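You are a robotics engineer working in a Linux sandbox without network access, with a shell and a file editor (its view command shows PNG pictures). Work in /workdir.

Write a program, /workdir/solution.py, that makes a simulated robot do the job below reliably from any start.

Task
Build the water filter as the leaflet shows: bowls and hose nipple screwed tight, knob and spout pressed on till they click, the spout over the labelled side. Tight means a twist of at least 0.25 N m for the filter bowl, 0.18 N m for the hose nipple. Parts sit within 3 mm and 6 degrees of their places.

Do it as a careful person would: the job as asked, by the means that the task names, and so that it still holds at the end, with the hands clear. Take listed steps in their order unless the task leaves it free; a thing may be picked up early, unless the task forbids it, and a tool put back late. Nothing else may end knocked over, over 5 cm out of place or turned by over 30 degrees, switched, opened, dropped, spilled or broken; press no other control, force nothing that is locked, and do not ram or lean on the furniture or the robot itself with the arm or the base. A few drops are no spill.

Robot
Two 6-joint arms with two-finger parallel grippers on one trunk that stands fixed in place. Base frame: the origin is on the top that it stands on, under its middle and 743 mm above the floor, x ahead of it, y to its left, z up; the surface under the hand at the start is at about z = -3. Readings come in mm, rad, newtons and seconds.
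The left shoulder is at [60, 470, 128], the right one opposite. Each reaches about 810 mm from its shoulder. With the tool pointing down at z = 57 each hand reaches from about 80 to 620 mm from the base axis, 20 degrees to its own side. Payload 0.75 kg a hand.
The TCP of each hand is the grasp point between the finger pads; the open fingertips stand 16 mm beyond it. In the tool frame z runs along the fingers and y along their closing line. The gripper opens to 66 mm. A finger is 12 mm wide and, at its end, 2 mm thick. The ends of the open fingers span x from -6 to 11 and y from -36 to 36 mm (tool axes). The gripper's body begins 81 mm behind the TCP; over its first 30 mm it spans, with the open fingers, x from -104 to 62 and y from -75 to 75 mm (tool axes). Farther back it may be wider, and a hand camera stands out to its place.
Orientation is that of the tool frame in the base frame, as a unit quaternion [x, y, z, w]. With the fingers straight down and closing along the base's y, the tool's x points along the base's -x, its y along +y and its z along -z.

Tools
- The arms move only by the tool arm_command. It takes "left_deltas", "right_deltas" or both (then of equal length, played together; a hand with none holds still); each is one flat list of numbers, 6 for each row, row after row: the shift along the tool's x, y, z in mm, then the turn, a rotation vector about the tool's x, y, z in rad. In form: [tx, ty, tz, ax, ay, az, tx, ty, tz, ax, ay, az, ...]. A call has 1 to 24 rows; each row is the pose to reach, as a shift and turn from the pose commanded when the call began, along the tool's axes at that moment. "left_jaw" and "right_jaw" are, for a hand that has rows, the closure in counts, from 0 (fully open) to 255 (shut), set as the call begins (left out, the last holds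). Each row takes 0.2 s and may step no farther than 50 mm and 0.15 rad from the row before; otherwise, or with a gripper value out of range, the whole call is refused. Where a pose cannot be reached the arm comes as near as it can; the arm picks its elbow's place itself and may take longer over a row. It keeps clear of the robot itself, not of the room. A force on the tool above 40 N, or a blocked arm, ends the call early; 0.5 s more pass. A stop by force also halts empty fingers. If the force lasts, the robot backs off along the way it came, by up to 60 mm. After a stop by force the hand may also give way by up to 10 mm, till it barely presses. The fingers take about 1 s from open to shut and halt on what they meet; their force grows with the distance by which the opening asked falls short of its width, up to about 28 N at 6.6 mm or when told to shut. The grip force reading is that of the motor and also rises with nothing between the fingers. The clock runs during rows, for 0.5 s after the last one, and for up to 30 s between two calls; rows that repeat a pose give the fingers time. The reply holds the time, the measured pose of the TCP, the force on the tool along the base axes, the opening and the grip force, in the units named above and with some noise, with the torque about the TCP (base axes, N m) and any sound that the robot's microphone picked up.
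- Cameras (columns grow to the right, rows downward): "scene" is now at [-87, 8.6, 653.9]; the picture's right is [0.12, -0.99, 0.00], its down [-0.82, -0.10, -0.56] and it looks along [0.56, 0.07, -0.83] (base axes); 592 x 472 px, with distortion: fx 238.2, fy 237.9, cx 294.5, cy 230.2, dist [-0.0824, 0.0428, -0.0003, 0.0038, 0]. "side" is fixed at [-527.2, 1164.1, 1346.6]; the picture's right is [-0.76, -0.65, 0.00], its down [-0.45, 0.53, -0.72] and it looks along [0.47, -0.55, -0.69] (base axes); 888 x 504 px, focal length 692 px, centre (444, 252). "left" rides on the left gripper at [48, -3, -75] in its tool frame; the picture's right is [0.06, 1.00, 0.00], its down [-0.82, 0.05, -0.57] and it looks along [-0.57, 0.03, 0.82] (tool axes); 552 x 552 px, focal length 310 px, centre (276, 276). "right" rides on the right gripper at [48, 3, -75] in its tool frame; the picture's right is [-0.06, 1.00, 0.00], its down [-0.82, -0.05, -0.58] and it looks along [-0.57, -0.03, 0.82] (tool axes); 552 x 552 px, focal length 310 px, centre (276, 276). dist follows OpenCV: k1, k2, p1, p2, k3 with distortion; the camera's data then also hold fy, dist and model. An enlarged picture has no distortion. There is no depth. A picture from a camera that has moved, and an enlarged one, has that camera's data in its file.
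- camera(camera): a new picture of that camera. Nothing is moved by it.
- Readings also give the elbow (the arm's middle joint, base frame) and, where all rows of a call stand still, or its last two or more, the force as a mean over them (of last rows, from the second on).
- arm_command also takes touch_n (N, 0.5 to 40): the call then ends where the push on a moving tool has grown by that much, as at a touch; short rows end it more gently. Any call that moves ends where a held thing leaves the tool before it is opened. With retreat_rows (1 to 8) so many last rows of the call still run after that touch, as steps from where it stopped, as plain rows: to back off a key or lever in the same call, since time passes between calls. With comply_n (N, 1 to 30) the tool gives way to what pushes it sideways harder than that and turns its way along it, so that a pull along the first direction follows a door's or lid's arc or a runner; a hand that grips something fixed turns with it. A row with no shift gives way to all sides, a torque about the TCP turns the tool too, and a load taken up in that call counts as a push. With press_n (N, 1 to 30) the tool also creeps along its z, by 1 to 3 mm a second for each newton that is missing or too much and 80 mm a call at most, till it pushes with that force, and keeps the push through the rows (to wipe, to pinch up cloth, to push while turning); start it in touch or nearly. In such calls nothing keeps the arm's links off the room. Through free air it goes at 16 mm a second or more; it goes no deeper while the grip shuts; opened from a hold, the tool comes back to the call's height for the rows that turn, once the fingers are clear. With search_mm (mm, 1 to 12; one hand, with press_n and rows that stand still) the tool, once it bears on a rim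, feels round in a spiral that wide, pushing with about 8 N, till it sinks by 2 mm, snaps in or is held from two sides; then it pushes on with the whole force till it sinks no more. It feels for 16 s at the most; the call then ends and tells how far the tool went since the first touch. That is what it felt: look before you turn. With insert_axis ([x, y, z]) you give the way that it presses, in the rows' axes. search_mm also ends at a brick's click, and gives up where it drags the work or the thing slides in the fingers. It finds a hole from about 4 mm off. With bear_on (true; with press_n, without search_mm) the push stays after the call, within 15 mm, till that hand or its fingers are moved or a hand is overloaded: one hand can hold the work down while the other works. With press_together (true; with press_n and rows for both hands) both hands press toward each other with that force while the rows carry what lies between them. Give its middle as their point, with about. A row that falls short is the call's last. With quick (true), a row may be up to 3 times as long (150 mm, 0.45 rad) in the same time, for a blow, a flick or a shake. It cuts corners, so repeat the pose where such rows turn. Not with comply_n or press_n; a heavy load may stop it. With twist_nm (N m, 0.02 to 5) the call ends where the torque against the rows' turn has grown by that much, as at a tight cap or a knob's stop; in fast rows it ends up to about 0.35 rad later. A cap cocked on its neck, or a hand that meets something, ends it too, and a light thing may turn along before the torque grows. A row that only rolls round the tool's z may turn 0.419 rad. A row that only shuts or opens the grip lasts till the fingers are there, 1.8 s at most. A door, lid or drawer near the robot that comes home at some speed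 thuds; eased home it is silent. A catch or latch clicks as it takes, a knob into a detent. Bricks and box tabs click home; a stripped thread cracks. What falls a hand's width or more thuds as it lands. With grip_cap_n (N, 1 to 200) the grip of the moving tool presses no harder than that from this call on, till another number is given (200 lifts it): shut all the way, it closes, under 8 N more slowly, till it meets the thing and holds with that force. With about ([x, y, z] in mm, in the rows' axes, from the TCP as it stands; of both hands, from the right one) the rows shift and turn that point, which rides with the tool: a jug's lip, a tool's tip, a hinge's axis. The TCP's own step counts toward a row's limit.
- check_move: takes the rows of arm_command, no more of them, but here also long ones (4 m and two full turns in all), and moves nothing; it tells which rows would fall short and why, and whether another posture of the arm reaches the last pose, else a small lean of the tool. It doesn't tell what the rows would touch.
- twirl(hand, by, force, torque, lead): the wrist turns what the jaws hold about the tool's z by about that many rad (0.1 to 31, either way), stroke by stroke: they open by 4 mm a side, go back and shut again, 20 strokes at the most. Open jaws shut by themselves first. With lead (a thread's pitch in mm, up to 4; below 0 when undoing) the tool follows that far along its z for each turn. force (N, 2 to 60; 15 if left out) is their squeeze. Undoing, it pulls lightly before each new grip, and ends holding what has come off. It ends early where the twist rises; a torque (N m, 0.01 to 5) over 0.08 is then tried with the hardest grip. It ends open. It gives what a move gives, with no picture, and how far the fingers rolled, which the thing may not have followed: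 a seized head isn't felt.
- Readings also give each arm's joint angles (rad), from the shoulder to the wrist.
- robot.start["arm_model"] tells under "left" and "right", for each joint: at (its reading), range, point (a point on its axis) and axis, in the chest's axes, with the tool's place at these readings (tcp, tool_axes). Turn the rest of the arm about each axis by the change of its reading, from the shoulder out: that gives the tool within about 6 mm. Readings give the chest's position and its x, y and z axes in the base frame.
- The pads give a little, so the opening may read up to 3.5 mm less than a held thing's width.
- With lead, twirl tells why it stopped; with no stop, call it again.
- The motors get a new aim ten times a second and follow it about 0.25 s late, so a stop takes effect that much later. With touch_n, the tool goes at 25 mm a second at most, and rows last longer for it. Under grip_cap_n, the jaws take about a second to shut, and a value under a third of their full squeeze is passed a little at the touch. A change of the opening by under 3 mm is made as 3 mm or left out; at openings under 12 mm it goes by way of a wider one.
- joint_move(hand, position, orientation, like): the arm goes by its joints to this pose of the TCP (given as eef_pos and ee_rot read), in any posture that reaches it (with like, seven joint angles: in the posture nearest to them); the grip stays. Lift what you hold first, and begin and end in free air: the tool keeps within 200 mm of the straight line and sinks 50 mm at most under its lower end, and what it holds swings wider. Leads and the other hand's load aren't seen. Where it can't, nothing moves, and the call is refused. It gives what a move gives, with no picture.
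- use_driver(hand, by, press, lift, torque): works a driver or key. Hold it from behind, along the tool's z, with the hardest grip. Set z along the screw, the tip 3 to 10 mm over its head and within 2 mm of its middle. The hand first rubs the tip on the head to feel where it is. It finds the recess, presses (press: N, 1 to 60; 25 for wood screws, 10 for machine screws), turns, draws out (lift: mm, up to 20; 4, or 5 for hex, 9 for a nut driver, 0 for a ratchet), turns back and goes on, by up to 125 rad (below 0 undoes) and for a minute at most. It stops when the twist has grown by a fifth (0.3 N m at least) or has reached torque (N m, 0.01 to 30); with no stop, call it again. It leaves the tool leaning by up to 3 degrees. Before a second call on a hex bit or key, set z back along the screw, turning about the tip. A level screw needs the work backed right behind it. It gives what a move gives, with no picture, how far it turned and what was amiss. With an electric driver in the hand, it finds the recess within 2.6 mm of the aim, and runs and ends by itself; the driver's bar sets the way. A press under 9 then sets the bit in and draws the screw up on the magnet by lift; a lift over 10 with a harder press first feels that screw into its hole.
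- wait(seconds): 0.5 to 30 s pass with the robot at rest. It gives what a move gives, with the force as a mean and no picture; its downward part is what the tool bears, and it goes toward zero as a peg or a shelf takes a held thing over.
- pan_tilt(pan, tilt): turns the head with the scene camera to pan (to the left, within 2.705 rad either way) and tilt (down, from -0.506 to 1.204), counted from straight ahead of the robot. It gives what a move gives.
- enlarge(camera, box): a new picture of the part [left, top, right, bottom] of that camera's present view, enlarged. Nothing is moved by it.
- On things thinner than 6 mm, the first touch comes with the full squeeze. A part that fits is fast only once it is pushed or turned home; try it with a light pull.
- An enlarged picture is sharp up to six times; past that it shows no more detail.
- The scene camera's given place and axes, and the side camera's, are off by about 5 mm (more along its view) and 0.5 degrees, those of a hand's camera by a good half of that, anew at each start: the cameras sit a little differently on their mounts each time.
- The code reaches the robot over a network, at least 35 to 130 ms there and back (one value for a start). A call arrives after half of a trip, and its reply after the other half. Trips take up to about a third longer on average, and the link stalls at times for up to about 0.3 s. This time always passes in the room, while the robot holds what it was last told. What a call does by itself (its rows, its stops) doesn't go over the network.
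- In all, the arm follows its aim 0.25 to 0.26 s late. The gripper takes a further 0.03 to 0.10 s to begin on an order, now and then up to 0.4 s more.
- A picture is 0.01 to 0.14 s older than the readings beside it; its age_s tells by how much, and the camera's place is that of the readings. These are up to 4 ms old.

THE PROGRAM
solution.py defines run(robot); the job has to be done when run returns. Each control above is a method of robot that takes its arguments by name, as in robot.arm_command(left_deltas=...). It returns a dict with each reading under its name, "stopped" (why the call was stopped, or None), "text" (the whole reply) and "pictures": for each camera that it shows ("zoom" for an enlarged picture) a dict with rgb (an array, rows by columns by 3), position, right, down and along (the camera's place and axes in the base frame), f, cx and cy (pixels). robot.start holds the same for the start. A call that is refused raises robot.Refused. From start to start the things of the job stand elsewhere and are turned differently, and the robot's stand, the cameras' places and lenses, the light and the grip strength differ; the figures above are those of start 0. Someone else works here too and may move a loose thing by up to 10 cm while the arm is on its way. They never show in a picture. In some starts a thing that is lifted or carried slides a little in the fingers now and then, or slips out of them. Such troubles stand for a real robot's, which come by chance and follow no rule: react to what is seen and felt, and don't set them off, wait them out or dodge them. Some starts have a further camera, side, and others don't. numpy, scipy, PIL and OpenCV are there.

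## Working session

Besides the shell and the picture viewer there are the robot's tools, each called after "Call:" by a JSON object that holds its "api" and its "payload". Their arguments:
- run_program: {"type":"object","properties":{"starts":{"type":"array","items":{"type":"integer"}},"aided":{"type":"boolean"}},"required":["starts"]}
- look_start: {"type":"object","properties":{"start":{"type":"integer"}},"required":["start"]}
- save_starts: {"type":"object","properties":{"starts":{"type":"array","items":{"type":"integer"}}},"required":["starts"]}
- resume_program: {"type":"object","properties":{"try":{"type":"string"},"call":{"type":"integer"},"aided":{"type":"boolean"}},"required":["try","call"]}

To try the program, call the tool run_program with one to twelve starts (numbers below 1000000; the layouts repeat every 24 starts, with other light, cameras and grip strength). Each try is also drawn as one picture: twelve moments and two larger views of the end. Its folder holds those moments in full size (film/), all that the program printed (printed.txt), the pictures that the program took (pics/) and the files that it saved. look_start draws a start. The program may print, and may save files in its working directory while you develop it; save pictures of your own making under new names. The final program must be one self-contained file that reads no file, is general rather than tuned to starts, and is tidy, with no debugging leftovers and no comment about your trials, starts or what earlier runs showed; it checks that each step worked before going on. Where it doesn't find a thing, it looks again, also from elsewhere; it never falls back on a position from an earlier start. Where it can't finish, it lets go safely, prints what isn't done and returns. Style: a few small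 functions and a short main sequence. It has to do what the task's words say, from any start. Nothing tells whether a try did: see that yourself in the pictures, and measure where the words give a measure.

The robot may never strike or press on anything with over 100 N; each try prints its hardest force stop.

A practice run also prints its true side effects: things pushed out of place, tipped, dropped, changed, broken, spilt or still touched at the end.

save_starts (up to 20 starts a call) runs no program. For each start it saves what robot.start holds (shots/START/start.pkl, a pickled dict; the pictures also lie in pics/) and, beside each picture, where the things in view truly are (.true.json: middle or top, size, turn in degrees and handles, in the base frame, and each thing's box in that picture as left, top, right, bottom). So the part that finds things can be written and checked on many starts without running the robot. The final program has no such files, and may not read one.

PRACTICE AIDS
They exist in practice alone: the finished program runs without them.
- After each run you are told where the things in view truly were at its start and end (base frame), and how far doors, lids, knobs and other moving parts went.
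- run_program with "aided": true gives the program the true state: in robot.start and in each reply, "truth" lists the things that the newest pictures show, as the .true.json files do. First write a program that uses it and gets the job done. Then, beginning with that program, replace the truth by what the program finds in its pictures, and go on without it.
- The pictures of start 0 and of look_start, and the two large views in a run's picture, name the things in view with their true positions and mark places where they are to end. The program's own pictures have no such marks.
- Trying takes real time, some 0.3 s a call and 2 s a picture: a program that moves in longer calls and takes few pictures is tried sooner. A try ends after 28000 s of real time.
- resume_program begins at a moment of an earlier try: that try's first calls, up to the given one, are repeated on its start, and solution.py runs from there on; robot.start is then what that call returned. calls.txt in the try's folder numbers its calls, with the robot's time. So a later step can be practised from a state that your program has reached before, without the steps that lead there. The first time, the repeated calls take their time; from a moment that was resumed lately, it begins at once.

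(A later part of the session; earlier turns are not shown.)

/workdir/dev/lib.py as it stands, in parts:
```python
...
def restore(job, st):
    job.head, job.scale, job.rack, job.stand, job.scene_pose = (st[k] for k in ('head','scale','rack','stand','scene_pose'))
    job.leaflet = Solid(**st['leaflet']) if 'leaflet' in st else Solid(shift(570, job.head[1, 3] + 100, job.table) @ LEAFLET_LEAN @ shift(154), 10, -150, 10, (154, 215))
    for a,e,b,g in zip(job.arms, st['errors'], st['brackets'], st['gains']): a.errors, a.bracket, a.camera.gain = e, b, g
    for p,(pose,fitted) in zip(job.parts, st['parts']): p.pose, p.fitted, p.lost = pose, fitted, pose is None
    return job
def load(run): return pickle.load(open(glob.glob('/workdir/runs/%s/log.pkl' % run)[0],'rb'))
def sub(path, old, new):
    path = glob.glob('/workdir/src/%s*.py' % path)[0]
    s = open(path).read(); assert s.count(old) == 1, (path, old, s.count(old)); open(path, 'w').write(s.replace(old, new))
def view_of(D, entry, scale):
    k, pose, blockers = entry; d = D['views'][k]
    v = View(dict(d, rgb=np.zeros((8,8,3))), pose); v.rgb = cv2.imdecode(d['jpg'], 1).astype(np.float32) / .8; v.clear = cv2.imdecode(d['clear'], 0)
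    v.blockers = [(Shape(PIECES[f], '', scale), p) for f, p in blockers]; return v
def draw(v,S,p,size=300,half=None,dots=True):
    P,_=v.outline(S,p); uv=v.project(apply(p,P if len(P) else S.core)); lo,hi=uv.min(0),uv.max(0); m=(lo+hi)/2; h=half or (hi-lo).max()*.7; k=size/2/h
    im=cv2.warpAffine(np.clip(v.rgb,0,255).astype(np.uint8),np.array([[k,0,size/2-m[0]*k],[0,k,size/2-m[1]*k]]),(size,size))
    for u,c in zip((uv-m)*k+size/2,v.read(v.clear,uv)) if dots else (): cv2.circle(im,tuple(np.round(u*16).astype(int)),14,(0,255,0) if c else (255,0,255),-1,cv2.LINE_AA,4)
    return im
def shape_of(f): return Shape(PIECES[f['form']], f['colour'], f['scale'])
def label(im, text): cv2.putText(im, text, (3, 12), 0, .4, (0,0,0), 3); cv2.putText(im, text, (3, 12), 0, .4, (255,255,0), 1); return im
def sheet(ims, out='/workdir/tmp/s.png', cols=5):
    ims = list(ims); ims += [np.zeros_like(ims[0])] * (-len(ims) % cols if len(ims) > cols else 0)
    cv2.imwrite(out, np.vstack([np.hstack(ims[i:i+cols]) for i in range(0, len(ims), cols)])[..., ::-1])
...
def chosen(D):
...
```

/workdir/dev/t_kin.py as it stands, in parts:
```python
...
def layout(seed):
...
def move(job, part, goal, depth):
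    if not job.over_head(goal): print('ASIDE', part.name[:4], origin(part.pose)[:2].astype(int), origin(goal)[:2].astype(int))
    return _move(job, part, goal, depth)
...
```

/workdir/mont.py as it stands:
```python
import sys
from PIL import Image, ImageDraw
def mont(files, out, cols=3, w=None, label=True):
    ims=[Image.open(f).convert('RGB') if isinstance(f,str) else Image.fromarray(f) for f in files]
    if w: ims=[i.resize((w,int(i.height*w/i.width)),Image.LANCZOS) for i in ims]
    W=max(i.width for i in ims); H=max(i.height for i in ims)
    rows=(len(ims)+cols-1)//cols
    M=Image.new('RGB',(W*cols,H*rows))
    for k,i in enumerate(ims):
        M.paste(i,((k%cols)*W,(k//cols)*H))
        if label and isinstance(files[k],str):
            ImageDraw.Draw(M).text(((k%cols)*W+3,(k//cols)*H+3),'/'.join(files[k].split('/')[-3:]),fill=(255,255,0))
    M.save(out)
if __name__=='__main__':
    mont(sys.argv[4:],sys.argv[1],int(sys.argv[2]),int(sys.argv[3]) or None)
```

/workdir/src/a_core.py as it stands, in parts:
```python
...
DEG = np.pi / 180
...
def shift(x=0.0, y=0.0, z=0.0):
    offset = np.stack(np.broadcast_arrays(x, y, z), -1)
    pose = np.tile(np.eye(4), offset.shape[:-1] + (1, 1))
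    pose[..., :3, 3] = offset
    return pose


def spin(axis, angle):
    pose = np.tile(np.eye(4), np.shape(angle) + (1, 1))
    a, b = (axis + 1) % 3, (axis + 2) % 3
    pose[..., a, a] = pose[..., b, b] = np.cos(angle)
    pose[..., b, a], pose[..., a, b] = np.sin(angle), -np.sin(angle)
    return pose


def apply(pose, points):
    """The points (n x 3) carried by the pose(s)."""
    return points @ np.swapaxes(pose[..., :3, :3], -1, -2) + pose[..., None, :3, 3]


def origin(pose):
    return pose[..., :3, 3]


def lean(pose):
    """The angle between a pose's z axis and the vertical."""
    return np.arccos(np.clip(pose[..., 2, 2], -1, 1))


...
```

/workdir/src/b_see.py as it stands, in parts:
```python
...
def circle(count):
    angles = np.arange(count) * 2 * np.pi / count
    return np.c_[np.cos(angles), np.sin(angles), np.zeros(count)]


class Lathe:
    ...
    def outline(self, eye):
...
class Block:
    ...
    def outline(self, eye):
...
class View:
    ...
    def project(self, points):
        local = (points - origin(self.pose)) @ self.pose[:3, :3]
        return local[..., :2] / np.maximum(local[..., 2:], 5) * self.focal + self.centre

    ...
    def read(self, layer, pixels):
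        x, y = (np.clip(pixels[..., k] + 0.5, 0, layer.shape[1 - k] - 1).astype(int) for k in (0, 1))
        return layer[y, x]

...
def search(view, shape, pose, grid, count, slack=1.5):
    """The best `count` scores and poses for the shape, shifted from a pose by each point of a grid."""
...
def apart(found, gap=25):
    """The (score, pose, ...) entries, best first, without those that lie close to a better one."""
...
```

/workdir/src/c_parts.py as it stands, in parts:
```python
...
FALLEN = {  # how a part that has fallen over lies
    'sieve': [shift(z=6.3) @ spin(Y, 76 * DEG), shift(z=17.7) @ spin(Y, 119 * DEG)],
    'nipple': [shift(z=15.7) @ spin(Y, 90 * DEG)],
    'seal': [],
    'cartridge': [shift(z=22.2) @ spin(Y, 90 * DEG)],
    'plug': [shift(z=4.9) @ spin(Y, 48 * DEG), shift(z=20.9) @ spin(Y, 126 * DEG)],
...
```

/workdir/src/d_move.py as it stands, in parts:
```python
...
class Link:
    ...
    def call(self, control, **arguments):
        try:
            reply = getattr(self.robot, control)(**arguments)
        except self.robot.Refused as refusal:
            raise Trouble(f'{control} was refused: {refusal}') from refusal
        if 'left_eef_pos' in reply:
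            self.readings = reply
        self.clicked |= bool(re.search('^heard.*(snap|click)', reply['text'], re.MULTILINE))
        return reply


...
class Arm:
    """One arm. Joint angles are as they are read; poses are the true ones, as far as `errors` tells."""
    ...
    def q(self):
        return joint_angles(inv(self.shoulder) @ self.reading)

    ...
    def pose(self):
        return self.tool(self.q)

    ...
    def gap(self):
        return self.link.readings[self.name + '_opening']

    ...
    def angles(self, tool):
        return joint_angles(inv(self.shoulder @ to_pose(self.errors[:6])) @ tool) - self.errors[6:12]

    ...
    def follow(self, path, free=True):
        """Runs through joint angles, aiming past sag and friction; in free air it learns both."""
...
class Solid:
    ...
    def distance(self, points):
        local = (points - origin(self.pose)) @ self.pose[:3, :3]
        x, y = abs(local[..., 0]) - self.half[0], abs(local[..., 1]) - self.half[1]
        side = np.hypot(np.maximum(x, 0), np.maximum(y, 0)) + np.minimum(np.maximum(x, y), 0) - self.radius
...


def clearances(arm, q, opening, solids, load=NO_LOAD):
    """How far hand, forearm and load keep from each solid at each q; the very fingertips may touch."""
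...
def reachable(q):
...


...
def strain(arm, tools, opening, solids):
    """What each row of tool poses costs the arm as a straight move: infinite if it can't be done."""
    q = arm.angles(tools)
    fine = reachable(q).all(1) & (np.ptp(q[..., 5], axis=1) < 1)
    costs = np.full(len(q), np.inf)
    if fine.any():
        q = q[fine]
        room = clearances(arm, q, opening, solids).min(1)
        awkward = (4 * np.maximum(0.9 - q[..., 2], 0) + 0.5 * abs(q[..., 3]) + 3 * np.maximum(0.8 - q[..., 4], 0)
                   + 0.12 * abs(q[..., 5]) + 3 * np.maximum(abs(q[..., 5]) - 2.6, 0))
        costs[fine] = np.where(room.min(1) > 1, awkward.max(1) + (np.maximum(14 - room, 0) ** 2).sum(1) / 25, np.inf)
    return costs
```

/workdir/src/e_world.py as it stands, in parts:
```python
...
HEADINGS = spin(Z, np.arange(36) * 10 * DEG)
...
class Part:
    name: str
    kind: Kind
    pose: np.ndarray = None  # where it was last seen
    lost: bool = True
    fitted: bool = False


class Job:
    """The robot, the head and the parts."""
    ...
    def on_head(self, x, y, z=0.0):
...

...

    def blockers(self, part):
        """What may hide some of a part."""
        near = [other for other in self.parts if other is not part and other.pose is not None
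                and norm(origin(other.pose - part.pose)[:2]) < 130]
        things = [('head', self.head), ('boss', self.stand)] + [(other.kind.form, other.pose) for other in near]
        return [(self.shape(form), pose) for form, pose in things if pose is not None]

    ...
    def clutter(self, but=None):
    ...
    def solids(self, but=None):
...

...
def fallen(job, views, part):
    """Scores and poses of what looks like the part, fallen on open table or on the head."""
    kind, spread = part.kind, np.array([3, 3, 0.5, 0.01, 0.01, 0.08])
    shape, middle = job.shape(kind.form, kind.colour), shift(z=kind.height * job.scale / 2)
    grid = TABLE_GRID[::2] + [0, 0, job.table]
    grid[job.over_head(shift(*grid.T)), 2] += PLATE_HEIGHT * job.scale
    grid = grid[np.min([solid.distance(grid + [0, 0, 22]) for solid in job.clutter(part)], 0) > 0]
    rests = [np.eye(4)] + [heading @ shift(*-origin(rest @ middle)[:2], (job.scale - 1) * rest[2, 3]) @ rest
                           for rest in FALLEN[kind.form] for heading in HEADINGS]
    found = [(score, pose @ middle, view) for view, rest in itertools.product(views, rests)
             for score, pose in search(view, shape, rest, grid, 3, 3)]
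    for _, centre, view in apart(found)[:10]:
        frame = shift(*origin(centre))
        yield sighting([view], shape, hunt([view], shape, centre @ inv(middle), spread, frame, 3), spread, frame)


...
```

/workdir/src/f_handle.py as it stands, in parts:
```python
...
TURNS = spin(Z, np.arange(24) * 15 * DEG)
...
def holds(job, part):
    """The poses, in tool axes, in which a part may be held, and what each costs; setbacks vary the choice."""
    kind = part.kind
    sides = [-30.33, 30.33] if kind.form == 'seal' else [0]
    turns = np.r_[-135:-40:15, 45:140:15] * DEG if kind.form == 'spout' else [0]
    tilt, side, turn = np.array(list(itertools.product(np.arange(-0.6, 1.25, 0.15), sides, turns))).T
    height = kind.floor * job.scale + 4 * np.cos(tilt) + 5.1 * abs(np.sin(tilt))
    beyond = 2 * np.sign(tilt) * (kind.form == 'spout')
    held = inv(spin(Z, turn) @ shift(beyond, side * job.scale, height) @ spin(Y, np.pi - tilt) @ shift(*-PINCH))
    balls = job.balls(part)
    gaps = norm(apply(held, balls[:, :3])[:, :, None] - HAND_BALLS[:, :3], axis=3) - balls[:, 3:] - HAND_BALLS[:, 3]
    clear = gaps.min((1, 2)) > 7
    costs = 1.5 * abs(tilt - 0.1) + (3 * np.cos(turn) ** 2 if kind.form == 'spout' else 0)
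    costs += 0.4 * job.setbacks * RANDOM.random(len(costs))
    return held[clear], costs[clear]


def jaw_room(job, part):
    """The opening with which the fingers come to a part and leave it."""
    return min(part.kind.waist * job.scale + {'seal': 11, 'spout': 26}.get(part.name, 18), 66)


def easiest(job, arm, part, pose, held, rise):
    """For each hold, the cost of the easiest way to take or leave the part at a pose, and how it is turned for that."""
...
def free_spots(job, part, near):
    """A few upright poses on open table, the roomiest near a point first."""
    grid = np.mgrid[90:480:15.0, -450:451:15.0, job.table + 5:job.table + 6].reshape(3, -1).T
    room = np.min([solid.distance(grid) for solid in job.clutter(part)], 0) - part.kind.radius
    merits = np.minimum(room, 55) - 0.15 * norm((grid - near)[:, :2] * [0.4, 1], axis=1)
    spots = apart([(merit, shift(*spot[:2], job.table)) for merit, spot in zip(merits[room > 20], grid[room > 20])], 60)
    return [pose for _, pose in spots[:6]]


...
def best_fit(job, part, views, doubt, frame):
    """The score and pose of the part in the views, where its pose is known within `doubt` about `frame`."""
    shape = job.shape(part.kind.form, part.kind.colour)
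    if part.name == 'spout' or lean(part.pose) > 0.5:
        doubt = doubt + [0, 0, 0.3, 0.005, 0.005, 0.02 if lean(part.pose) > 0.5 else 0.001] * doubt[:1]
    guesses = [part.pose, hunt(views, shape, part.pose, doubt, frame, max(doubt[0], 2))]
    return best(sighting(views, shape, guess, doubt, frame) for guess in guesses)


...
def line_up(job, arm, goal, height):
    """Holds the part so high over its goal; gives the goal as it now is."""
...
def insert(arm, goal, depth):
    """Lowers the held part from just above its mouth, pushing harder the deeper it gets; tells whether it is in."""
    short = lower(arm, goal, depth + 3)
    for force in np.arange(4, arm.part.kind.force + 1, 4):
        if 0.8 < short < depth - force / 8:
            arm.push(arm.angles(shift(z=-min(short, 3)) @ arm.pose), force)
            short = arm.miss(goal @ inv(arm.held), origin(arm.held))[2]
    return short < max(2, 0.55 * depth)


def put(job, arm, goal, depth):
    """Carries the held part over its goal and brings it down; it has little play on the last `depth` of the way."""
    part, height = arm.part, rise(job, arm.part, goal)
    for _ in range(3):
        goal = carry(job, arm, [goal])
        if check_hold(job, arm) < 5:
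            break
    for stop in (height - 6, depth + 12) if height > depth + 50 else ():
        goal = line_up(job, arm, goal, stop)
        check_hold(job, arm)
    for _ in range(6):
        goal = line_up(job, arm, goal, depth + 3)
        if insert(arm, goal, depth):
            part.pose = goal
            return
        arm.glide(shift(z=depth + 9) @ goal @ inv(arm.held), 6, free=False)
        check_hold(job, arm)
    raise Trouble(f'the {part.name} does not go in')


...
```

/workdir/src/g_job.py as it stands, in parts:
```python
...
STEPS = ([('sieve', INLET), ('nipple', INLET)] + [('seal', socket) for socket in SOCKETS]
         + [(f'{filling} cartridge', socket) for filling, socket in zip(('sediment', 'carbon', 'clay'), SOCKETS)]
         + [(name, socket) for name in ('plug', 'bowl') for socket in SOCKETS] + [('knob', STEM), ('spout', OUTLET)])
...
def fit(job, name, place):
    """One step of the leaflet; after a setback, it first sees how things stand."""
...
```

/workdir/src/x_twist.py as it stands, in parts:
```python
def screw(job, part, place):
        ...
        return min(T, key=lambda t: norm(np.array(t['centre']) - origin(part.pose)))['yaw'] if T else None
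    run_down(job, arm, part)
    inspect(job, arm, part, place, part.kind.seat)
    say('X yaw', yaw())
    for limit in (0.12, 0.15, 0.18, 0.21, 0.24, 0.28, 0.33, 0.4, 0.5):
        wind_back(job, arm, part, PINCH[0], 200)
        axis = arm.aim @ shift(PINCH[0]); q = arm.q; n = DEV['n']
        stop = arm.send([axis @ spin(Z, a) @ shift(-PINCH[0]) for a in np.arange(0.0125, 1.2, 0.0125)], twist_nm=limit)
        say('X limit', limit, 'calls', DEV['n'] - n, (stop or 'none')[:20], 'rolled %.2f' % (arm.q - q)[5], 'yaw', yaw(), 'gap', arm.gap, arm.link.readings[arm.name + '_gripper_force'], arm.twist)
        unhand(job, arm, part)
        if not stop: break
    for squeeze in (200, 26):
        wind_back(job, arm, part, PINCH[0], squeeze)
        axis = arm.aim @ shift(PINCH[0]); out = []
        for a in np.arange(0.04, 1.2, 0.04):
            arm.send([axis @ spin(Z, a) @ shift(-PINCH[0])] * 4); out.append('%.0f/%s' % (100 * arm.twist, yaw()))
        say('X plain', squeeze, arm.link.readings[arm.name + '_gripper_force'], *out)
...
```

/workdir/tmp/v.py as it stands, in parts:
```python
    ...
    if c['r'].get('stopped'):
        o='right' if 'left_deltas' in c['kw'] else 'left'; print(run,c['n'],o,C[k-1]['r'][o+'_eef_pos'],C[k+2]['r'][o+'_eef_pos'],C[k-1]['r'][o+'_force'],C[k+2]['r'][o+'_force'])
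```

```bash
cd /workdir && ./lg 028_start152 | awk -F'[ []' '$2>=690 && $2<=860' | grep -E "settle|head line|lowered|inspect" | cut -c1-130; cat > tmp/q1.py <<'EOF'
exec(open('/workdir/dev/lib.py').read())
D=load('028_start152'); ims=[]; im2=[]
for f in chosen(D):
    if f['n'] in (704,714,747,768):
        h=[g for g in D['fits'] if g['form']=='head' and g['n']<=f['n']+1][-1]
        for e,o in zip(f['views'],(ims,im2)):
            v=view_of(D,e,f['scale']); 
            S=shape_of(h); P,_=S.outline(origin(inv(h['pose'])@v.pose))
            for u in v.project(apply(h['pose'],P)): cv2.circle(v.rgb,tuple(np.round(u*16).astype(int)),20,(255,0,0),-1,cv2.LINE_AA,4)
            o.append(draw(v,shape_of(f),f['pose'],450))
sheet(ims+im2,cols=4)
EOF
python tmp/q1.py
```

```text
[694 1016s] head line_up score 0.71 [-10.14 2.56 3.16]
[696 1020s] settle line_up 1 [0.1 0.6 -1.2]
[699 1020s] head line_up score 0.70 [-10.14 2.56 3.17]
[702 1026s] settle line_up 2 [-0.2 0.5 0.9]
[705 1026s] head line_up score 0.67 [-10.18 2.52 3.15]
[708 1031s] settle line_up 2 [0.5 0.3 0.1]
[711 1034s] lowered [1.4 -0.3 2.6] F [3.2, 4.0, 6.3]
[715 1036s] head line_up score 0.66 [-11.24 0.7 2.73]
[723 1046s] settle line_up 7 [0.6 0.1 -0.4]
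[726 1049s] lowered [0.8 3.1 3.7] F [1.2, 1.6, 6.1]
[730 1050s] head line_up score 0.69 [-11.34 0.49 2.73]
[741 1063s] settle line_up 10 [-0.6 1. 0.6]
[744 1066s] lowered [1.2 2.2 3.8] F [-1.5, -1.1, 2.7]
[748 1067s] head line_up score 0.68 [-11.4 0.44 2.71]
[750 1071s] settle line_up 1 [0.3 -0. -0.1]
[753 1074s] lowered [0.7 0.1 2.7] F [2.7, 4.2, 5.0]
[757 1075s] head line_up score 0.69 [-12.29 -1.03 2.4 ]
[762 1082s] settle line_up 4 [-0.2 0.5 0.1]
[765 1084s] lowered [0.9 -0.2 3.6] F [0.4, -1.4, 10.6]
[769 1086s] head line_up score 0.68 [-12.7 -1.58 2.25]
[770 1089s] settle line_up 0 [-0.1 -0.3 -0.3]
[773 1092s] lowered [1.1 0.7 2.6] F [-0.3, -3.7, 5.9]
[786 1110s] settle line_up 6 [-0.8 -0.4 0. ]
[795 1118s] lowered [1. 0.7 1.8] F [-0.1, 0.9, 3.0]
[814 1141s] settle grasp 0 [0.3 -0.3 -0.2]
[817 1145s] settle close_on 2 [0.2 0.1 0.6]
[824 1153s] head line_up score 0.72 [-13.2 -3.39 2.01]
[831 1162s] settle line_up 6 [-0.6 -0.2 -0. ]
[834 1162s] head line_up score 0.72 [-13.19 -3.4 2.01]
[838 1170s] settle line_up 3 [-0. -0.8 -0.6]
[841 1170s] head line_up score 0.68 [-13.23 -3.44 2.01]
[845 1175s] settle line_up 3 [0.2 0.5 -0.9]
[848 1178s] lowered [1.8 -0.2 2.8] F [-0.4, -1.6, 4.3]
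[852 1180s] head line_up score 0.66 [-13.82 -5.07 1.78]
[856 1185s] settle line_up 3 [0.5 0.3 -1. ]
[859 1188s] lowered [1.5 0.8 1.8] F [1.6, 3.7, 8.8]
```

View /workdir/tmp/s.png

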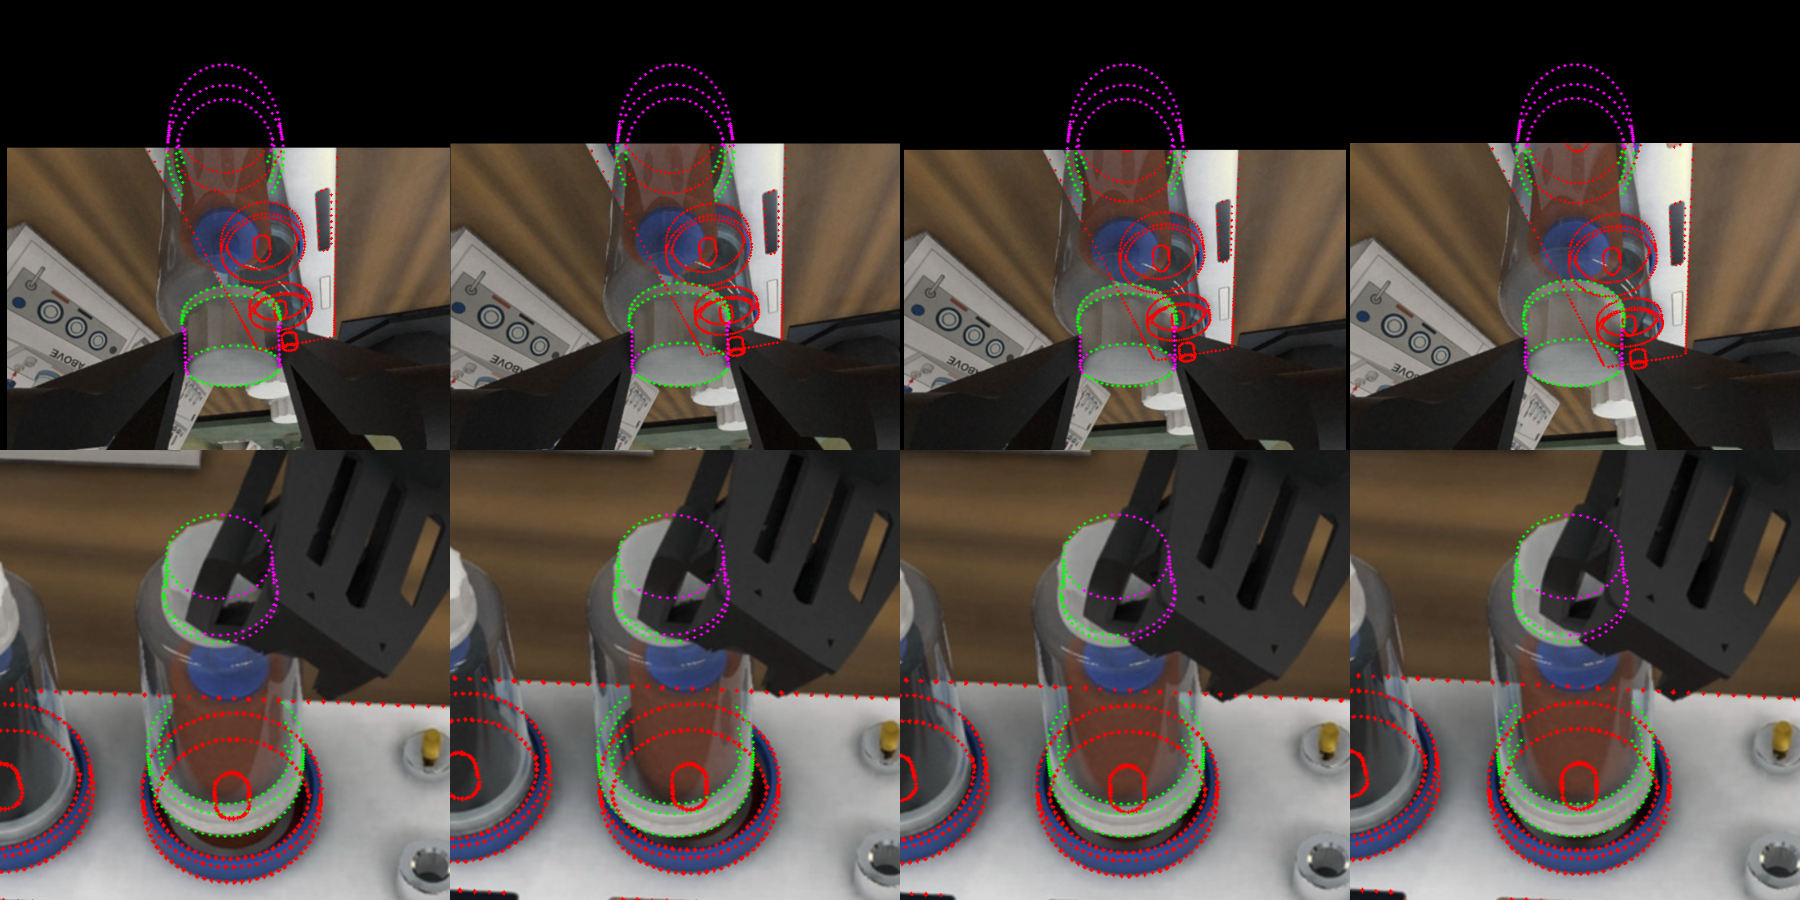

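```bash
cd /workdir && cat > tmp/q1.py <<'EOF'
import re,glob,numpy as np
num=lambda s:[float(x) for x in re.findall(r'-?\d+\.?\d*',s)]
rows=[]
for f in sorted(glob.glob('runs/02[578]_*/log.txt')):
    t=open(f).read()
    for blk in re.split(r' take ',t)[1:]:
        if not blk.startswith('bowl'): continue
        tilt=float(re.search(r'tilt (-?[\d.]+)',blk).group(1))
        low=[num(m) for m in re.findall(r'lowered (\[.*?\] F \[.*?\])',blk)]
        ins=re.search(r'see inspect bowl.*tilt (\[.*?\]) head (\[.*?\])',blk)
        rows.append((f[5:-8],blk.split()[1][0],tilt,low,num(ins.group(2)) if ins else None,num(ins.group(1)) if ins else None))
ok=[r for r in rows if r[4]]
for t in sorted({r[2] for r in ok}):
    R=[r for r in ok if r[2]==t]; print(t,len(R),'tries',np.mean([len(r[3]) for r in R]).round(1),'short',np.percentile([r[3][-1][2] for r in R],[0,50,100]).round(1),'rest',np.percentile([r[4][2] for r in R],[0,10,50,90,100]).round(1))
for r in rows:
    if len(r[3])>1: print(*r[:3],' '.join('(%.1f %.1f %.1f|%.0f)'%(*l[:3],l[5]) for l in r[3]),r[4],r[5])
EOF
python tmp/q1.py
```

```text
0.15 18 tries 1.2 short [-0.9  0.7  1.9] rest [ 8.6  9.6 10.1 10.8 11. ]
0.3 7 tries 1.0 short [-0.6  0.2  1.6] rest [ 8.8  8.9  9.7 10.5 10.7]
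0.45 31 tries 1.2 short [-1.   0.3  1.8] rest [ 8.6  9.1 10.  10.9 11.4]
0.6 17 tries 1.1 short [-0.4  0.6  1.4] rest [ 8.9  9.1 10.  10.6 11. ]
0.75 10 tries 1.2 short [-0.4  0.2  1.2] rest [ 8.   8.7  9.8 10.7 10.9]
025_start18 r 0.45 (0.3 1.8 4.3|2) (0.4 -0.6 0.9|6) [-0.5, 101.2, 11.4] [0.2, -0.3]
027_start22 l 0.75 (0.8 -2.9 2.8|5) (0.0 0.6 2.3|11) (0.3 0.1 0.1|4) [1.4, 101.4, 10.1] [-0.1, -0.2]
027_start37 r 0.6 (1.1 4.3 12.2|0) (2.6 4.7 13.1|2) (0.9 3.6 10.5|-1) (0.5 4.9 9.2|2) (2.2 3.1 10.1|-1) (1.9 3.6 8.1|-0) None None
027_start38 r 0.15 (-0.5 0.1 2.1|2) (1.5 2.4 6.4|2) (0.7 -0.0 0.7|3) [0.1, -101.1, 10.2] [0.1, 0.1]
028_start146 r 0.45 (-0.8 1.3 2.3|2) (1.4 -0.3 0.4|6) [0.6, 100.9, 10.0] [0.2, 0.2]
028_start152 r 0.6 (1.4 -0.3 2.6|6) (0.8 3.1 3.7|6) (1.2 2.2 3.8|3) (0.7 0.1 2.7|5) (0.9 -0.2 3.6|11) (1.1 0.7 2.6|6) (1.0 0.7 1.8|3) None None
028_start152 r 0.45 (1.8 -0.2 2.8|4) (1.5 0.8 1.8|9) [1.5, -100.8, 10.3] [-0.2, -0.1]
028_start154 r 0.45 (0.7 0.8 2.7|3) (0.6 -0.1 0.3|7) [0.1, -101.0, 10.0] [0.3, 0.0]
028_start158 r 0.45 (-0.3 0.2 2.5|2) (1.1 2.2 2.2|2) (0.5 0.1 -0.1|1) [0.0, 0.2, 10.4] [0.1, -0.1]
028_start158 r 0.15 (0.9 1.2 3.0|3) (0.6 0.6 1.4|3) [0.3, -101.0, 10.4] [0.1, -0.1]
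028_start163 l 0.6 (-0.0 -2.8 2.2|3) (1.3 1.0 1.1|4) [1.0, 101.2, 10.5] [-0.1, 0.0]
```

```bash
cd /workdir && python - <<'EOF'
exec(open('/workdir/dev/lib.py').read())
sub('f_', '''pushing harder the deeper it gets; tells whether it is in."""''', '''pushing harder the deeper it gets; tells how far it is short."""''')
sub('f_', "    return short < max(2, 0.55 * depth)\n", "    return short\n")
sub('f_', '''    for _ in range(6):
        goal = line_up(job, arm, goal, depth + 3)
        if insert(arm, goal, depth):''', '''    for attempt in range(6):
        goal = line_up(job, arm, goal, depth + 3)
        if insert(arm, goal, depth) < max(2 + 0.3 * attempt, 0.55 * depth):''')
for r,n in (('028_start145',327),('028_start145',732),('028_start162',331),('022_start53',356)):
    D=load(r); print(r)
    for c in D['calls']:
        if n-4<=c['n']<=n+2 and c['control']!='enlarge':
            s='left' if 'left_deltas' in c['kw'] or c['kw'].get('hand')=='left' else 'right'; q=c['r']
            print('  ',c['n'],c['by'][1:4],q['t'],len(c['kw'].get(s+'_deltas',[]))//6,q[s+'_eef_pos'],q[s+'_opening'],q[s+'_gripper_force'],[l for l in q['text'].split('\n') if 'heard' in l])
EOF
```

```text
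028_start145
   323 ['follow', 'nudge', 'settle'] 523.5 2 [447.2, 194.4, 99.1] 60.6 0.0 []
   324 ['follow', 'nudge', 'settle'] 524.5 2 [446.2, 193.8, 99.1] 60.6 0.1 []
   325 ['grip', 'close_on', 'grasp'] 526.1 1 [445.6, 193.8, 99.4] 41.2 30.8 []
   327 ['follow', 'glide', 'lift'] 528.3 6 [446.3, 194.4, 131.1] 0.0 21.4 []
   328 ['grip', 'put_back', 'clear_hands'] 529.0 1 [446.3, 194.4, 131.1] 0.0 21.7 []
   329 ['grip', 'clear_hands', 'fit'] 530.0 1 [446.3, 194.4, 131.1] 9.9 0.0 []
028_start145
   728 ['follow', 'glide', 'close_on'] 1054.0 5 [418.7, -240.1, 144.0] 57.3 0.1 []
   729 ['follow', 'nudge', 'settle'] 1054.9 2 [417.0, -241.0, 143.8] 57.3 0.1 []
   730 ['grip', 'close_on', 'grasp'] 1056.6 1 [417.4, -241.0, 144.5] 36.8 29.8 []
   732 ['follow', 'glide', 'lift'] 1058.8 6 [417.8, -241.2, 177.3] 0.0 22.3 []
   733 ['grip', 'put_back', 'clear_hands'] 1059.5 1 [417.7, -241.2, 177.3] 0.0 22.1 []
   734 ['grip', 'clear_hands', 'fit'] 1061.1 1 [416.8, -242.0, 177.1] 9.9 0.1 []
028_start162
   328 ['follow', 'glide', 'close_on'] 558.8 6 [370.0, 150.0, 96.4] 59.7 0.0 []
   329 ['grip', 'close_on', 'grasp'] 560.5 1 [369.6, 150.2, 96.0] 40.3 23.7 []
   331 ['follow', 'glide', 'lift'] 563.0 6 [371.0, 148.6, 133.2] 0.0 19.0 []
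   332 ['grip', 'put_back', 'clear_hands'] 563.8 1 [371.0, 148.6, 133.2] 0.0 18.3 []
   333 ['grip', 'clear_hands', 'fit'] 564.9 1 [370.5, 149.2, 133.0] 9.9 0.0 []
022_start53
   352 ['follow', 'glide', 'grasp'] 523.5 6 [422.8, 491.0, 95.9] 58.9 0.0 []
   353 ['follow', 'nudge', 'settle'] 524.5 2 [422.7, 491.0, 95.9] 58.9 0.1 []
   354 ['grip', 'grasp', 'move'] 525.7 1 [421.7, 491.2, 95.9] 39.0 27.9 []
   356 ['follow', 'glide', 'lift'] 528.2 6 [422.4, 490.8, 130.7] 0.0 16.6 []
   357 ['grip', 'put_back', 'clear_hands'] 528.9 1 [422.3, 490.8, 130.7] 0.0 17.7 []
   358 ['grip', 'clear_hands', 'fit'] 529.9 1 [423.1, 490.9, 131.2] 10.1 0.0 []
```

```bash
cd /workdir && python - <<'EOF'
exec(open('/workdir/dev/lib.py').read())
D=load('022_start53'); last=None
for c in D['calls']:
    for t in c['r'].get('truth') or []:
        if t['name']=='carbon cartridge' and (last is None or abs(t['tilt']-last['tilt'])>20 or (t['tilt']>60 and t['tilt']<120 and t['centre']!=last['centre'])): print(c['n'],c['r'].get('t'),t); last=t
ims=[]
for f in chosen(D):
    if f['form']=='cartridge' and 369<f['n']<420:
        v=view_of(D,f['views'][0],f['scale']); v.rgb=255*(np.clip(v.rgb,0,255)/255)**.5; ims.append(label(draw(v,shape_of(f),f['pose'],300,dots=False),f['what']))
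D=load('028_start162')
f=max((f for f in D['fits'] if f['n']==347 and f['colour']=='white' and f['form']=='cartridge'),key=lambda f:f.get('score',0)); print(f['score'], origin(f['pose']), f['pose'][:3,2])
ims.append(draw(view_of(D,f['views'][0],f['scale']),shape_of(f),f['pose'],300,dots=False))
sheet(ims,cols=4)
EOF
```

```text
1 0.8 {'name': 'carbon cartridge', 'centre': [421.0, 491.0, 45.0], 'size': [40.0, 40.0, 96.0], 'yaw': -101.0, 'tilt': 0, 'foot_top_z': [-3.0, 93.0]}
356 528.2 {'name': 'carbon cartridge', 'centre': [422.0, 563.0, 17.0], 'size': [40.0, 40.0, 96.0], 'yaw': 179.0, 'tilt': 90, 'foot_top_z': [-8.0, 42.0]}
382 581.1 {'name': 'carbon cartridge', 'centre': [423.0, 564.0, 17.0], 'size': [40.0, 40.0, 96.0], 'yaw': -180.0, 'tilt': 90, 'foot_top_z': [-8.0, 41.0]}
384 583.2 {'name': 'carbon cartridge', 'centre': [419.0, 564.0, 50.0], 'size': [40.0, 40.0, 96.0], 'yaw': -180.0, 'tilt': 90, 'foot_top_z': [26.0, 75.0]}
385 587.4 {'name': 'carbon cartridge', 'centre': [372.0, 266.0, 176.0], 'size': [40.0, 40.0, 96.0], 'yaw': -16.0, 'tilt': 142, 'foot_top_z': [121.0, 232.0]}
386 591.2 {'name': 'carbon cartridge', 'centre': [265.0, 154.0, 116.0], 'size': [40.0, 40.0, 96.0], 'yaw': -51.0, 'tilt': 179, 'foot_top_z': [67.0, 164.0]}
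0.651645596619823 [342.69 131.72  16.09] [-0.04 -1.   -0.02]
```

View /workdir/tmp/s.png

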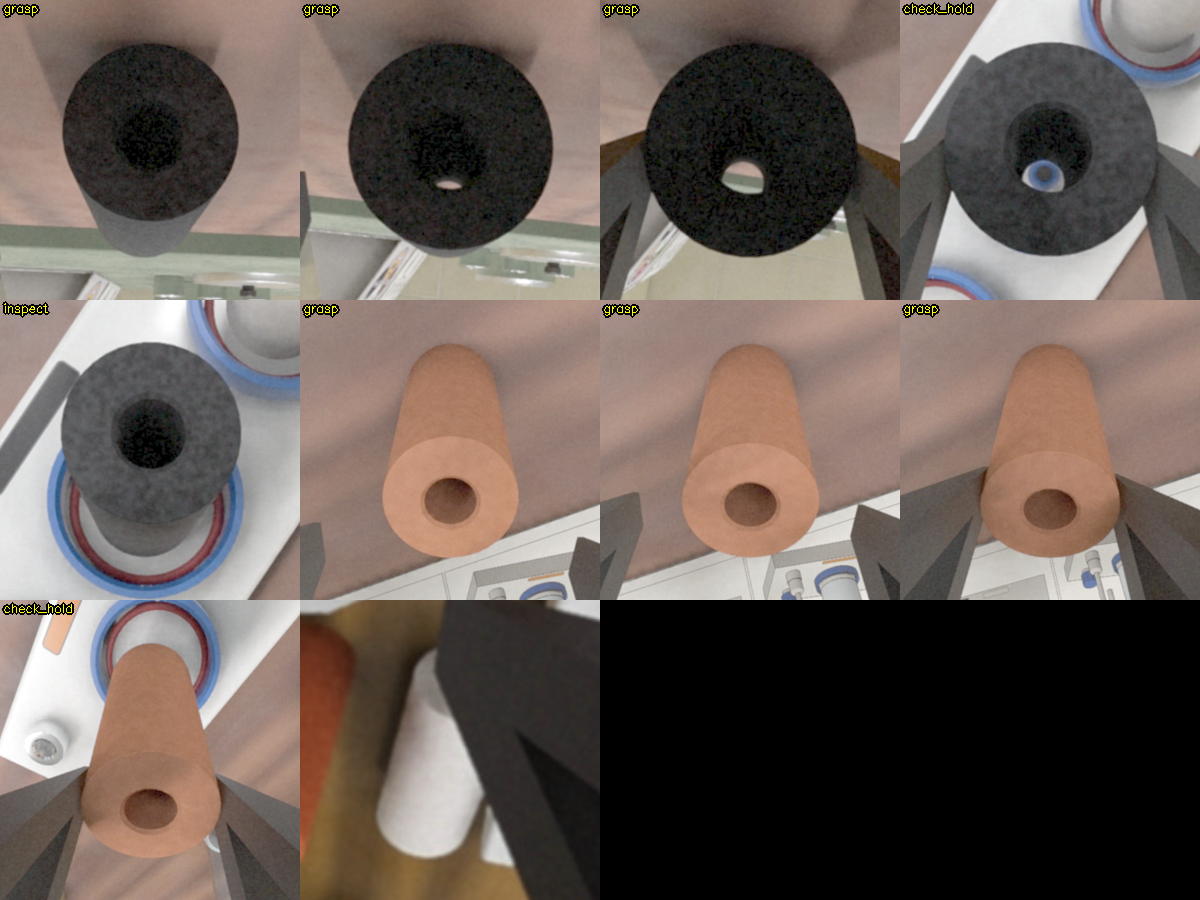

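```bash
cd /workdir && cat src/z_drop.py dev/t_fallen.py; cat > dev/t_topple.py <<'EOF'
# kinematic dry run with a toppled cartridge or bowl: t_topple.py FROM TO
exec(open('/workdir/dev/t_kin.py').read().split("if __name__")[0])
def toppled(seed):
    rng = np.random.default_rng(seed); job = layout(seed); k = rng.choice([5, 6, 7, 5, 6, 7, 11, 12, 13])
    for arm in job.arms: arm.follow([Arm.PARKED])
    for o, (n, pl) in zip(job.parts[:k], STEPS): o.pose = job.on_head(*pl, o.kind.seat); o.fitted = True
    p = job.parts[k]; s = job.scale; r = p.kind.radius * s; H = p.kind.height * s; solids = job.clutter(p)
    pts = np.array([(*(r if z < 120 * s else 20 * s) * c[:2], z) for z in np.linspace(0, H, 14) for c in circle(16)])
    depth = lambda T: sum(np.maximum(-o.distance(apply(T, pts)), 0).max() for o in solids)
    base = shift(*origin(p.pose)) @ spin(Z, rng.uniform(0, 7))
    for a in np.arange(0, 90.1, 2) * DEG:
        T = base @ shift(r) @ spin(Y, a) @ shift(-r)
        if depth(T) > .3: break
    how = 'free' if a > 1.56 else 'leans'
    if a < 1.56 and (a < .55 or rng.random() < .6):
        T = base @ shift(r) @ spin(Y, np.pi / 2) @ shift(-r); how = 'deflected'
        while depth(T) > .3:
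            c = shift(*origin(T @ shift(z=H / 3)))
            T = min((c @ shift(*rng.normal(size=2) * 2) @ spin(Z, rng.normal() * .05) @ inv(c) @ T for _ in range(8)), key=depth)
    elif how == 'free' and rng.random() < .4:
        side = rng.choice([-1, 1]); how = 'rolled'
        for _ in range(int(rng.uniform(20, 120))):
            if depth(T @ shift(y=side)) < .3: T = T @ shift(y=side)
    p.pose = T
    return job, k, how
if __name__ == '__main__':
    for seed in map(int, sys.argv[2:]) if sys.argv[1] == 'only' else range(int(sys.argv[1]), int(sys.argv[2])):
        job, k, how = toppled(seed); p = job.parts[k]; t0 = time.time(); text = io.StringIO()
        what = '%s %s %s az%.0f lean%.0f' % (p.name[:4], how, origin(p.pose)[:2].astype(int), np.arctan2(p.pose[1, 2], p.pose[0, 2]) / DEG, lean(p.pose) / DEG)
        with contextlib.redirect_stdout(text):
            job.setbacks = 1
            try: fit(job, *STEPS[k])
            except Trouble as e: print('FAILED', e)
        print(seed, what, '%.0fs' % (time.time() - t0), *text.getvalue().splitlines(), flush=True)
EOF
(timeout 560 python dev/t_topple.py 0 50 > tmp/ka.txt & timeout 560 python dev/t_topple.py 50 100 > tmp/kb.txt; wait); cat tmp/ka.txt tmp/kb.txt | awk '{k=($2=="bowl"?"bowl":"cart") " " $3; n[k]++; if (/FAILED/) f[k]++} END {for (k in n) print k, f[k]+0 "/" n[k]}' | sort
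```

```text
# ---- development only: lets parts fall on purpose, to practise picking them up again
_lift, DICE = lift, []
ODDS = dict(sieve=.6, nipple=.5, seal=.3, cartridge=.2, plug=.35, bowl=.25, knob=.5, spout=.8)
def lift(job, arm):
    _lift(job, arm)
    if not DICE: DICE.append(np.random.default_rng(int(abs(job.head[1, 3]) * 1000)))
    if job.setbacks == 0 and DICE[0].random() < ODDS[arm.part.kind.form]:
        way = DICE[0].normal(size=2); way *= DICE[0].uniform(0, 14) / norm(way)
        say('DROP', arm.part.name, way)
        aim = arm.aim
        arm.opening = min(arm.gap + 9, 66)
        arm.send([shift(*way) @ aim, shift(*-way) @ aim, aim])
        arm.grip(0)
        raise Trouble('dropped on purpose: ' + arm.part.name)
_persist = persist
def persist(job, step, *a):
    ok = _persist(job, step, *a)
    if not ok: say('FAILED', a); print('FAILED', a[:1])
    return ok or bool(a) and 'cartridge' not in a[0]
exec(open('/workdir/dev/lib.py').read())
n=int(sys.argv[1])
D=pickle.load(open(f'/workdir/runs/014_start{n}/tiles.pkl','rb')); V=[View(p,camera_pose(p)) for p,t in D[:8]]
job=Job(FakeRobot); job.scene=Camera(job.link,'scene',D[0][0]); job.scene_pose=V[0].pose
table_views=lambda job: [View(dict(p,rgb=p['rgb']*job.scene.gain),job.scene_pose) for p,t in D[:8]]; del V; find_head(job); survey(job); V=table_views(job)
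for name,kind in KINDS.items():
    t=time.time(); F=apart(fallen(job,V,Part(name,kind))); print(name,'%.0fs'%(time.time()-t),[(round(s/kind.usual,2),origin(p).round(),round(lean(p)/DEG)) for s,p in F[:3]],flush=True)
bowl deflected 2/11
bowl free 0/9
bowl leans 1/7
bowl rolled 2/9
cart deflected 6/9
cart free 2/12
cart leans 2/10
cart rolled 5/12
```

```bash
cd /workdir && python - <<'EOF'
exec(open('/workdir/dev/lib.py').read())
sub('e_', '''    lost: bool = True
    fitted: bool = False
''', '''    dropped_at: np.ndarray = None
    lost: bool = True
    fitted: bool = False

    @property
    def toppled(self):
        return lean(self.pose) > 0.45
''')
sub('f_', '''    tilt, side, turn = np.array(list(itertools.product(np.arange(-0.6, 1.25, 0.15), sides, turns))).T
    height = kind.floor * job.scale + 4 * np.cos(tilt) + 5.1 * abs(np.sin(tilt))
''', '''    tilts = np.arange(-2.1, 2.15, 0.15) if part.toppled else np.arange(-0.6, 1.25, 0.15)
    tilt, side, turn = np.array(list(itertools.product(tilts, sides, turns))).T
    height = kind.floor * job.scale + 4 * abs(np.cos(tilt)) + 5.1 * abs(np.sin(tilt))
''')
sub('f_', '''    return min(part.kind.waist * job.scale + {'seal': 11, 'spout': 26}.get(part.name, 18), 66)
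''', '''    play = {'seal': 11, 'spout': 26}.get(part.name, 9 if part.toppled else 18)
    return min(part.kind.waist * job.scale + play, 66)
''')
sub('f_', '''    if part.name == 'spout' or lean(part.pose) > 0.5:
        doubt = doubt + [0, 0, 0.3, 0.005, 0.005, 0.02 if lean(part.pose) > 0.5 else 0.001] * doubt[:1]
''', '''    if part.toppled:
        doubt = doubt + [0, 0, 0.3, 0.01, 0.01, 0.02] * doubt[:1]
    elif part.name == 'spout':
        doubt = doubt + [0, 0, 0.3, 0.005, 0.005, 0.001] * doubt[:1]
''')
sub('f_', '''    """A few upright poses on open table, the roomiest near a point first."""
    grid = np.mgrid[90:480:15.0, -450:451:15.0, job.table + 5:job.table + 6].reshape(3, -1).T
    room = np.min([solid.distance(grid) for solid in job.clutter(part)], 0) - part.kind.radius
    merits = np.minimum(room, 55) - 0.15 * norm((grid - near)[:, :2] * [0.4, 1], axis=1)
    spots = apart([(merit, shift(*spot[:2], job.table)) for merit, spot in zip(merits[room > 20], grid[room > 20])], 60)
    return [pose for _, pose in spots[:6]]
''', '''    """A few poses on open table, the roomiest near a point first; a toppled part may also lie there."""
    grid = np.mgrid[90:480:15.0, -450:451:15.0, job.table + 5:job.table + 6].reshape(3, -1).T
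    size = max(part.kind.radius, part.toppled * (part.kind.height / 2 - 10))
    room = np.min([solid.distance(grid) for solid in job.clutter(part)], 0) - size
    merits = np.minimum(room, 55) - 0.15 * norm((grid - near)[:, :2] * [0.4, 1], axis=1)
    spots = apart([(merit, shift(*spot[:2], job.table)) for merit, spot in zip(merits[room > 20], grid[room > 20])], 60)
    rests = job.rests(part)[:len(HEADINGS):6] if part.toppled else []
    return [pose for _, pose in spots[:6]] + [pose @ rest for _, pose in spots[:3] for rest in rests]
''')
sub('e_', '''    def blockers(self''', '''    def rests(self, part):
        """The poses in which a toppled part may lie with its middle over the origin."""
        middle = shift(z=part.kind.height * self.scale / 2)
        return [heading @ shift(*-origin(rest @ middle)[:2], (self.scale - 1) * rest[2, 3]) @ rest
                for rest in FALLEN[part.kind.form] for heading in HEADINGS]

    def blockers(self''')
sub('e_', '''    rests = [np.eye(4)] + [heading @ shift(*-origin(rest @ middle)[:2], (job.scale - 1) * rest[2, 3]) @ rest
                           for rest in FALLEN[kind.form] for heading in HEADINGS]
    found = [(score, pose @ middle, view) for view, rest in itertools.product(views, rests)
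''', '''    found = [(score, pose @ middle, view) for view, rest in itertools.product(views, [np.eye(4), *job.rests(part)])
''')
s=open('dev/t_kin.py').read().replace("origin(goal)[:2].astype(int))","origin(goal)[:2].astype(int), 'L' * int(lean(goal) > .5))"); open('dev/t_kin.py','w').write(s)
EOF
(timeout 570 python dev/t_topple.py 0 50 > tmp/ka.txt & timeout 570 python dev/t_topple.py 50 100 > tmp/kb.txt; wait); cat tmp/ka.txt tmp/kb.txt | wc -l; cat tmp/ka.txt tmp/kb.txt | grep -E "FAILED|ASIDE|:" | cut -c1-200
```

```text
79
12 clay deflected [386  83] az38 lean90 0s clay:l6
19 clay rolled [412 -65] az11 lean90 13s FAILED the right arm finds no clear way
20 bowl deflected [ 414 -279] az-162 lean90 11s bowl:r14
21 clay leans [439  -6] az-117 lean42 1s clay:r6
23 sedi deflected [347 166] az-92 lean90 6s ASIDE carb [393 264] [450 405]  FAILED no sediment cartridge is within reach
25 carb deflected [409 289] az-19 lean90 10s carb:l7
54 clay deflected [408 161] az-128 lean90 34s ASIDE bowl [389  22] [105 105]  clay:r10
58 carb rolled [384 286] az-7 lean90 12s carb:l11
60 carb rolled [353 548] az11 lean90 1s carb:l7
70 clay rolled [351 283] az-70 lean90 12s clay:l6
72 bowl rolled [ 487 -209] az3 lean90 3s bowl:r6
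77 sedi rolled [459 171] az-139 lean90 19s ASIDE clay [402  68] [135 120] 
80 bowl deflected [391  -7] az56 lean90 13s bowl:l7
87 clay deflected [408 173] az-65 lean90 10s ASIDE bowl [402  55] [105 135] 
94 sedi leans [437 111] az-44 lean74 6s ASIDE clay [451  13] [135 -75] 
```

```bash
cd /workdir && sed -i 's/        while depth(T) > .3:/        for t in itertools.takewhile(lambda t: depth(T) > .3, itertools.count()):/; s/rng.normal(size=2) \* 2)/rng.normal(size=2) * (2 + t \/ 20))/' dev/t_topple.py && cat > tmp/q1.py <<'EOF'
exec(open('/workdir/dev/t_topple.py').read().split("\nif __name__")[0])
D=load('028_start162'); j162=restore(Job(FakeRobot),D['state']); j162.parts[7].pose=D['states'][-1]['parts'][7][0]
for job,k in (toppled(23)[:2],(j162,5)):
    p=job.parts[k]; held,costs=holds(job,p); print(origin(inv(job.head)@p.pose)/job.scale, (inv(job.head)@p.pose)[:3,2], job.scale)
    for arm in job.arms:
        tools=(p.pose@TURNS@inv(held)[:,None]); q=arm.angles(tools); ok=reachable(q); room=clearances(arm,q.reshape(-1,6),jaw_room(job,p),job.solids(p)).reshape(*ok.shape,-1)
        for t in range(24):
            r=np.where(ok[:,t],room[:,t].min(-1),-99); i=r.argmax()
            if r[i]>-5: print(arm.name,t,'tilt %.2f'%np.arctan2(-held[i,0,2],-held[i,2,2]),'z',tools[i,t,:3,2],'room %.1f'%r[i],room[i,t].argmin(), 'n',(r>1).sum())
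        print(easiest(job,arm,p,p.pose,held,35)[0])
EOF
python tmp/q1.py
```

```text
[ 89.   238.32 -17.  ] [-0.08 -1.    0.  ] 0.9662187331317346
left 9 tilt -2.10 z [-0.63 -0.48 -0.61] room -1.4 43 n 0
left 10 tilt -2.10 z [-0.45 -0.49 -0.75] room -1.2 4 n 0
left 11 tilt -1.80 z [-0.26 -0.22 -0.94] room -3.5 4 n 0
left 21 tilt 2.10 z [-0.63 -0.48 -0.61] room -0.1 43 n 0
left 22 tilt 2.10 z [-0.45 -0.49 -0.75] room -0.8 4 n 0
left 23 tilt 1.95 z [-0.25 -0.36 -0.9 ] room -3.7 4 n 0
[inf inf inf inf inf inf inf inf inf inf inf inf inf inf inf inf inf inf inf inf inf inf inf inf inf inf inf inf inf]
[inf inf inf inf inf inf inf inf inf inf inf inf inf inf inf inf inf inf inf inf inf inf inf inf inf inf inf inf inf]
[ 88.46 215.98 -18.  ] [-0.07 -1.   -0.02] 0.9451171276976404
[inf inf inf inf inf inf inf inf inf inf inf inf inf inf inf inf inf inf inf inf inf inf inf inf inf inf inf inf inf]
[inf inf inf inf inf inf inf inf inf inf inf inf inf inf inf inf inf inf inf inf inf inf inf inf inf inf inf inf inf]
```

```bash
cd /workdir && python - <<'EOF'
exec(open('/workdir/dev/lib.py').read())
sub('f_', "9 if part.toppled else 18", "7 if part.toppled else 18")
sub('d_', '''        costs[fine] = np.where(room.min(1) > 1, awkward.max(1) + (np.maximum(14 - room, 0) ** 2).sum(1) / 25, np.inf)
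''', '''        tight = (np.maximum(14 - room, 0) ** 2 / 25 + 5 * np.maximum(1 - room, 0)).sum(1)
        costs[fine] = np.where(room.min(1) > -1.5, awkward.max(1) + tight, np.inf)
''')
EOF
cat > tmp/q1.py <<'EOF'
exec(open('/workdir/dev/t_topple.py').read().split("\nif __name__")[0])
D=load('028_start162'); job=restore(Job(FakeRobot),D['state']); job.parts[7].pose=D['states'][-1]['parts'][7][0]
for arm in job.arms: arm.follow([Arm.PARKED])
job.setbacks=1; fit(job,*STEPS[5])
job,k,_=toppled(19); job.setbacks=1
try: fit(job,*STEPS[k])
except Trouble as e:
    tb=e.__traceback__; names=[]
    while tb: names.append(tb.tb_frame.f_code.co_name); fr=tb.tb_frame; tb=tb.tb_next
    print(names); print(fr.f_locals['ends'],fr.f_locals['end_room'].min(1))
EOF
python tmp/q1.py; python dev/t_topple.py only 23
```

```text
ASIDE clay [405  52] [120 -60] 
ASIDE sedi [342 131] [320 225] L
sedi:l15
23 sedi deflected [347 166] az-92 lean90 19s ASIDE sedi [347 166] [409 105] L sedi:l22
```

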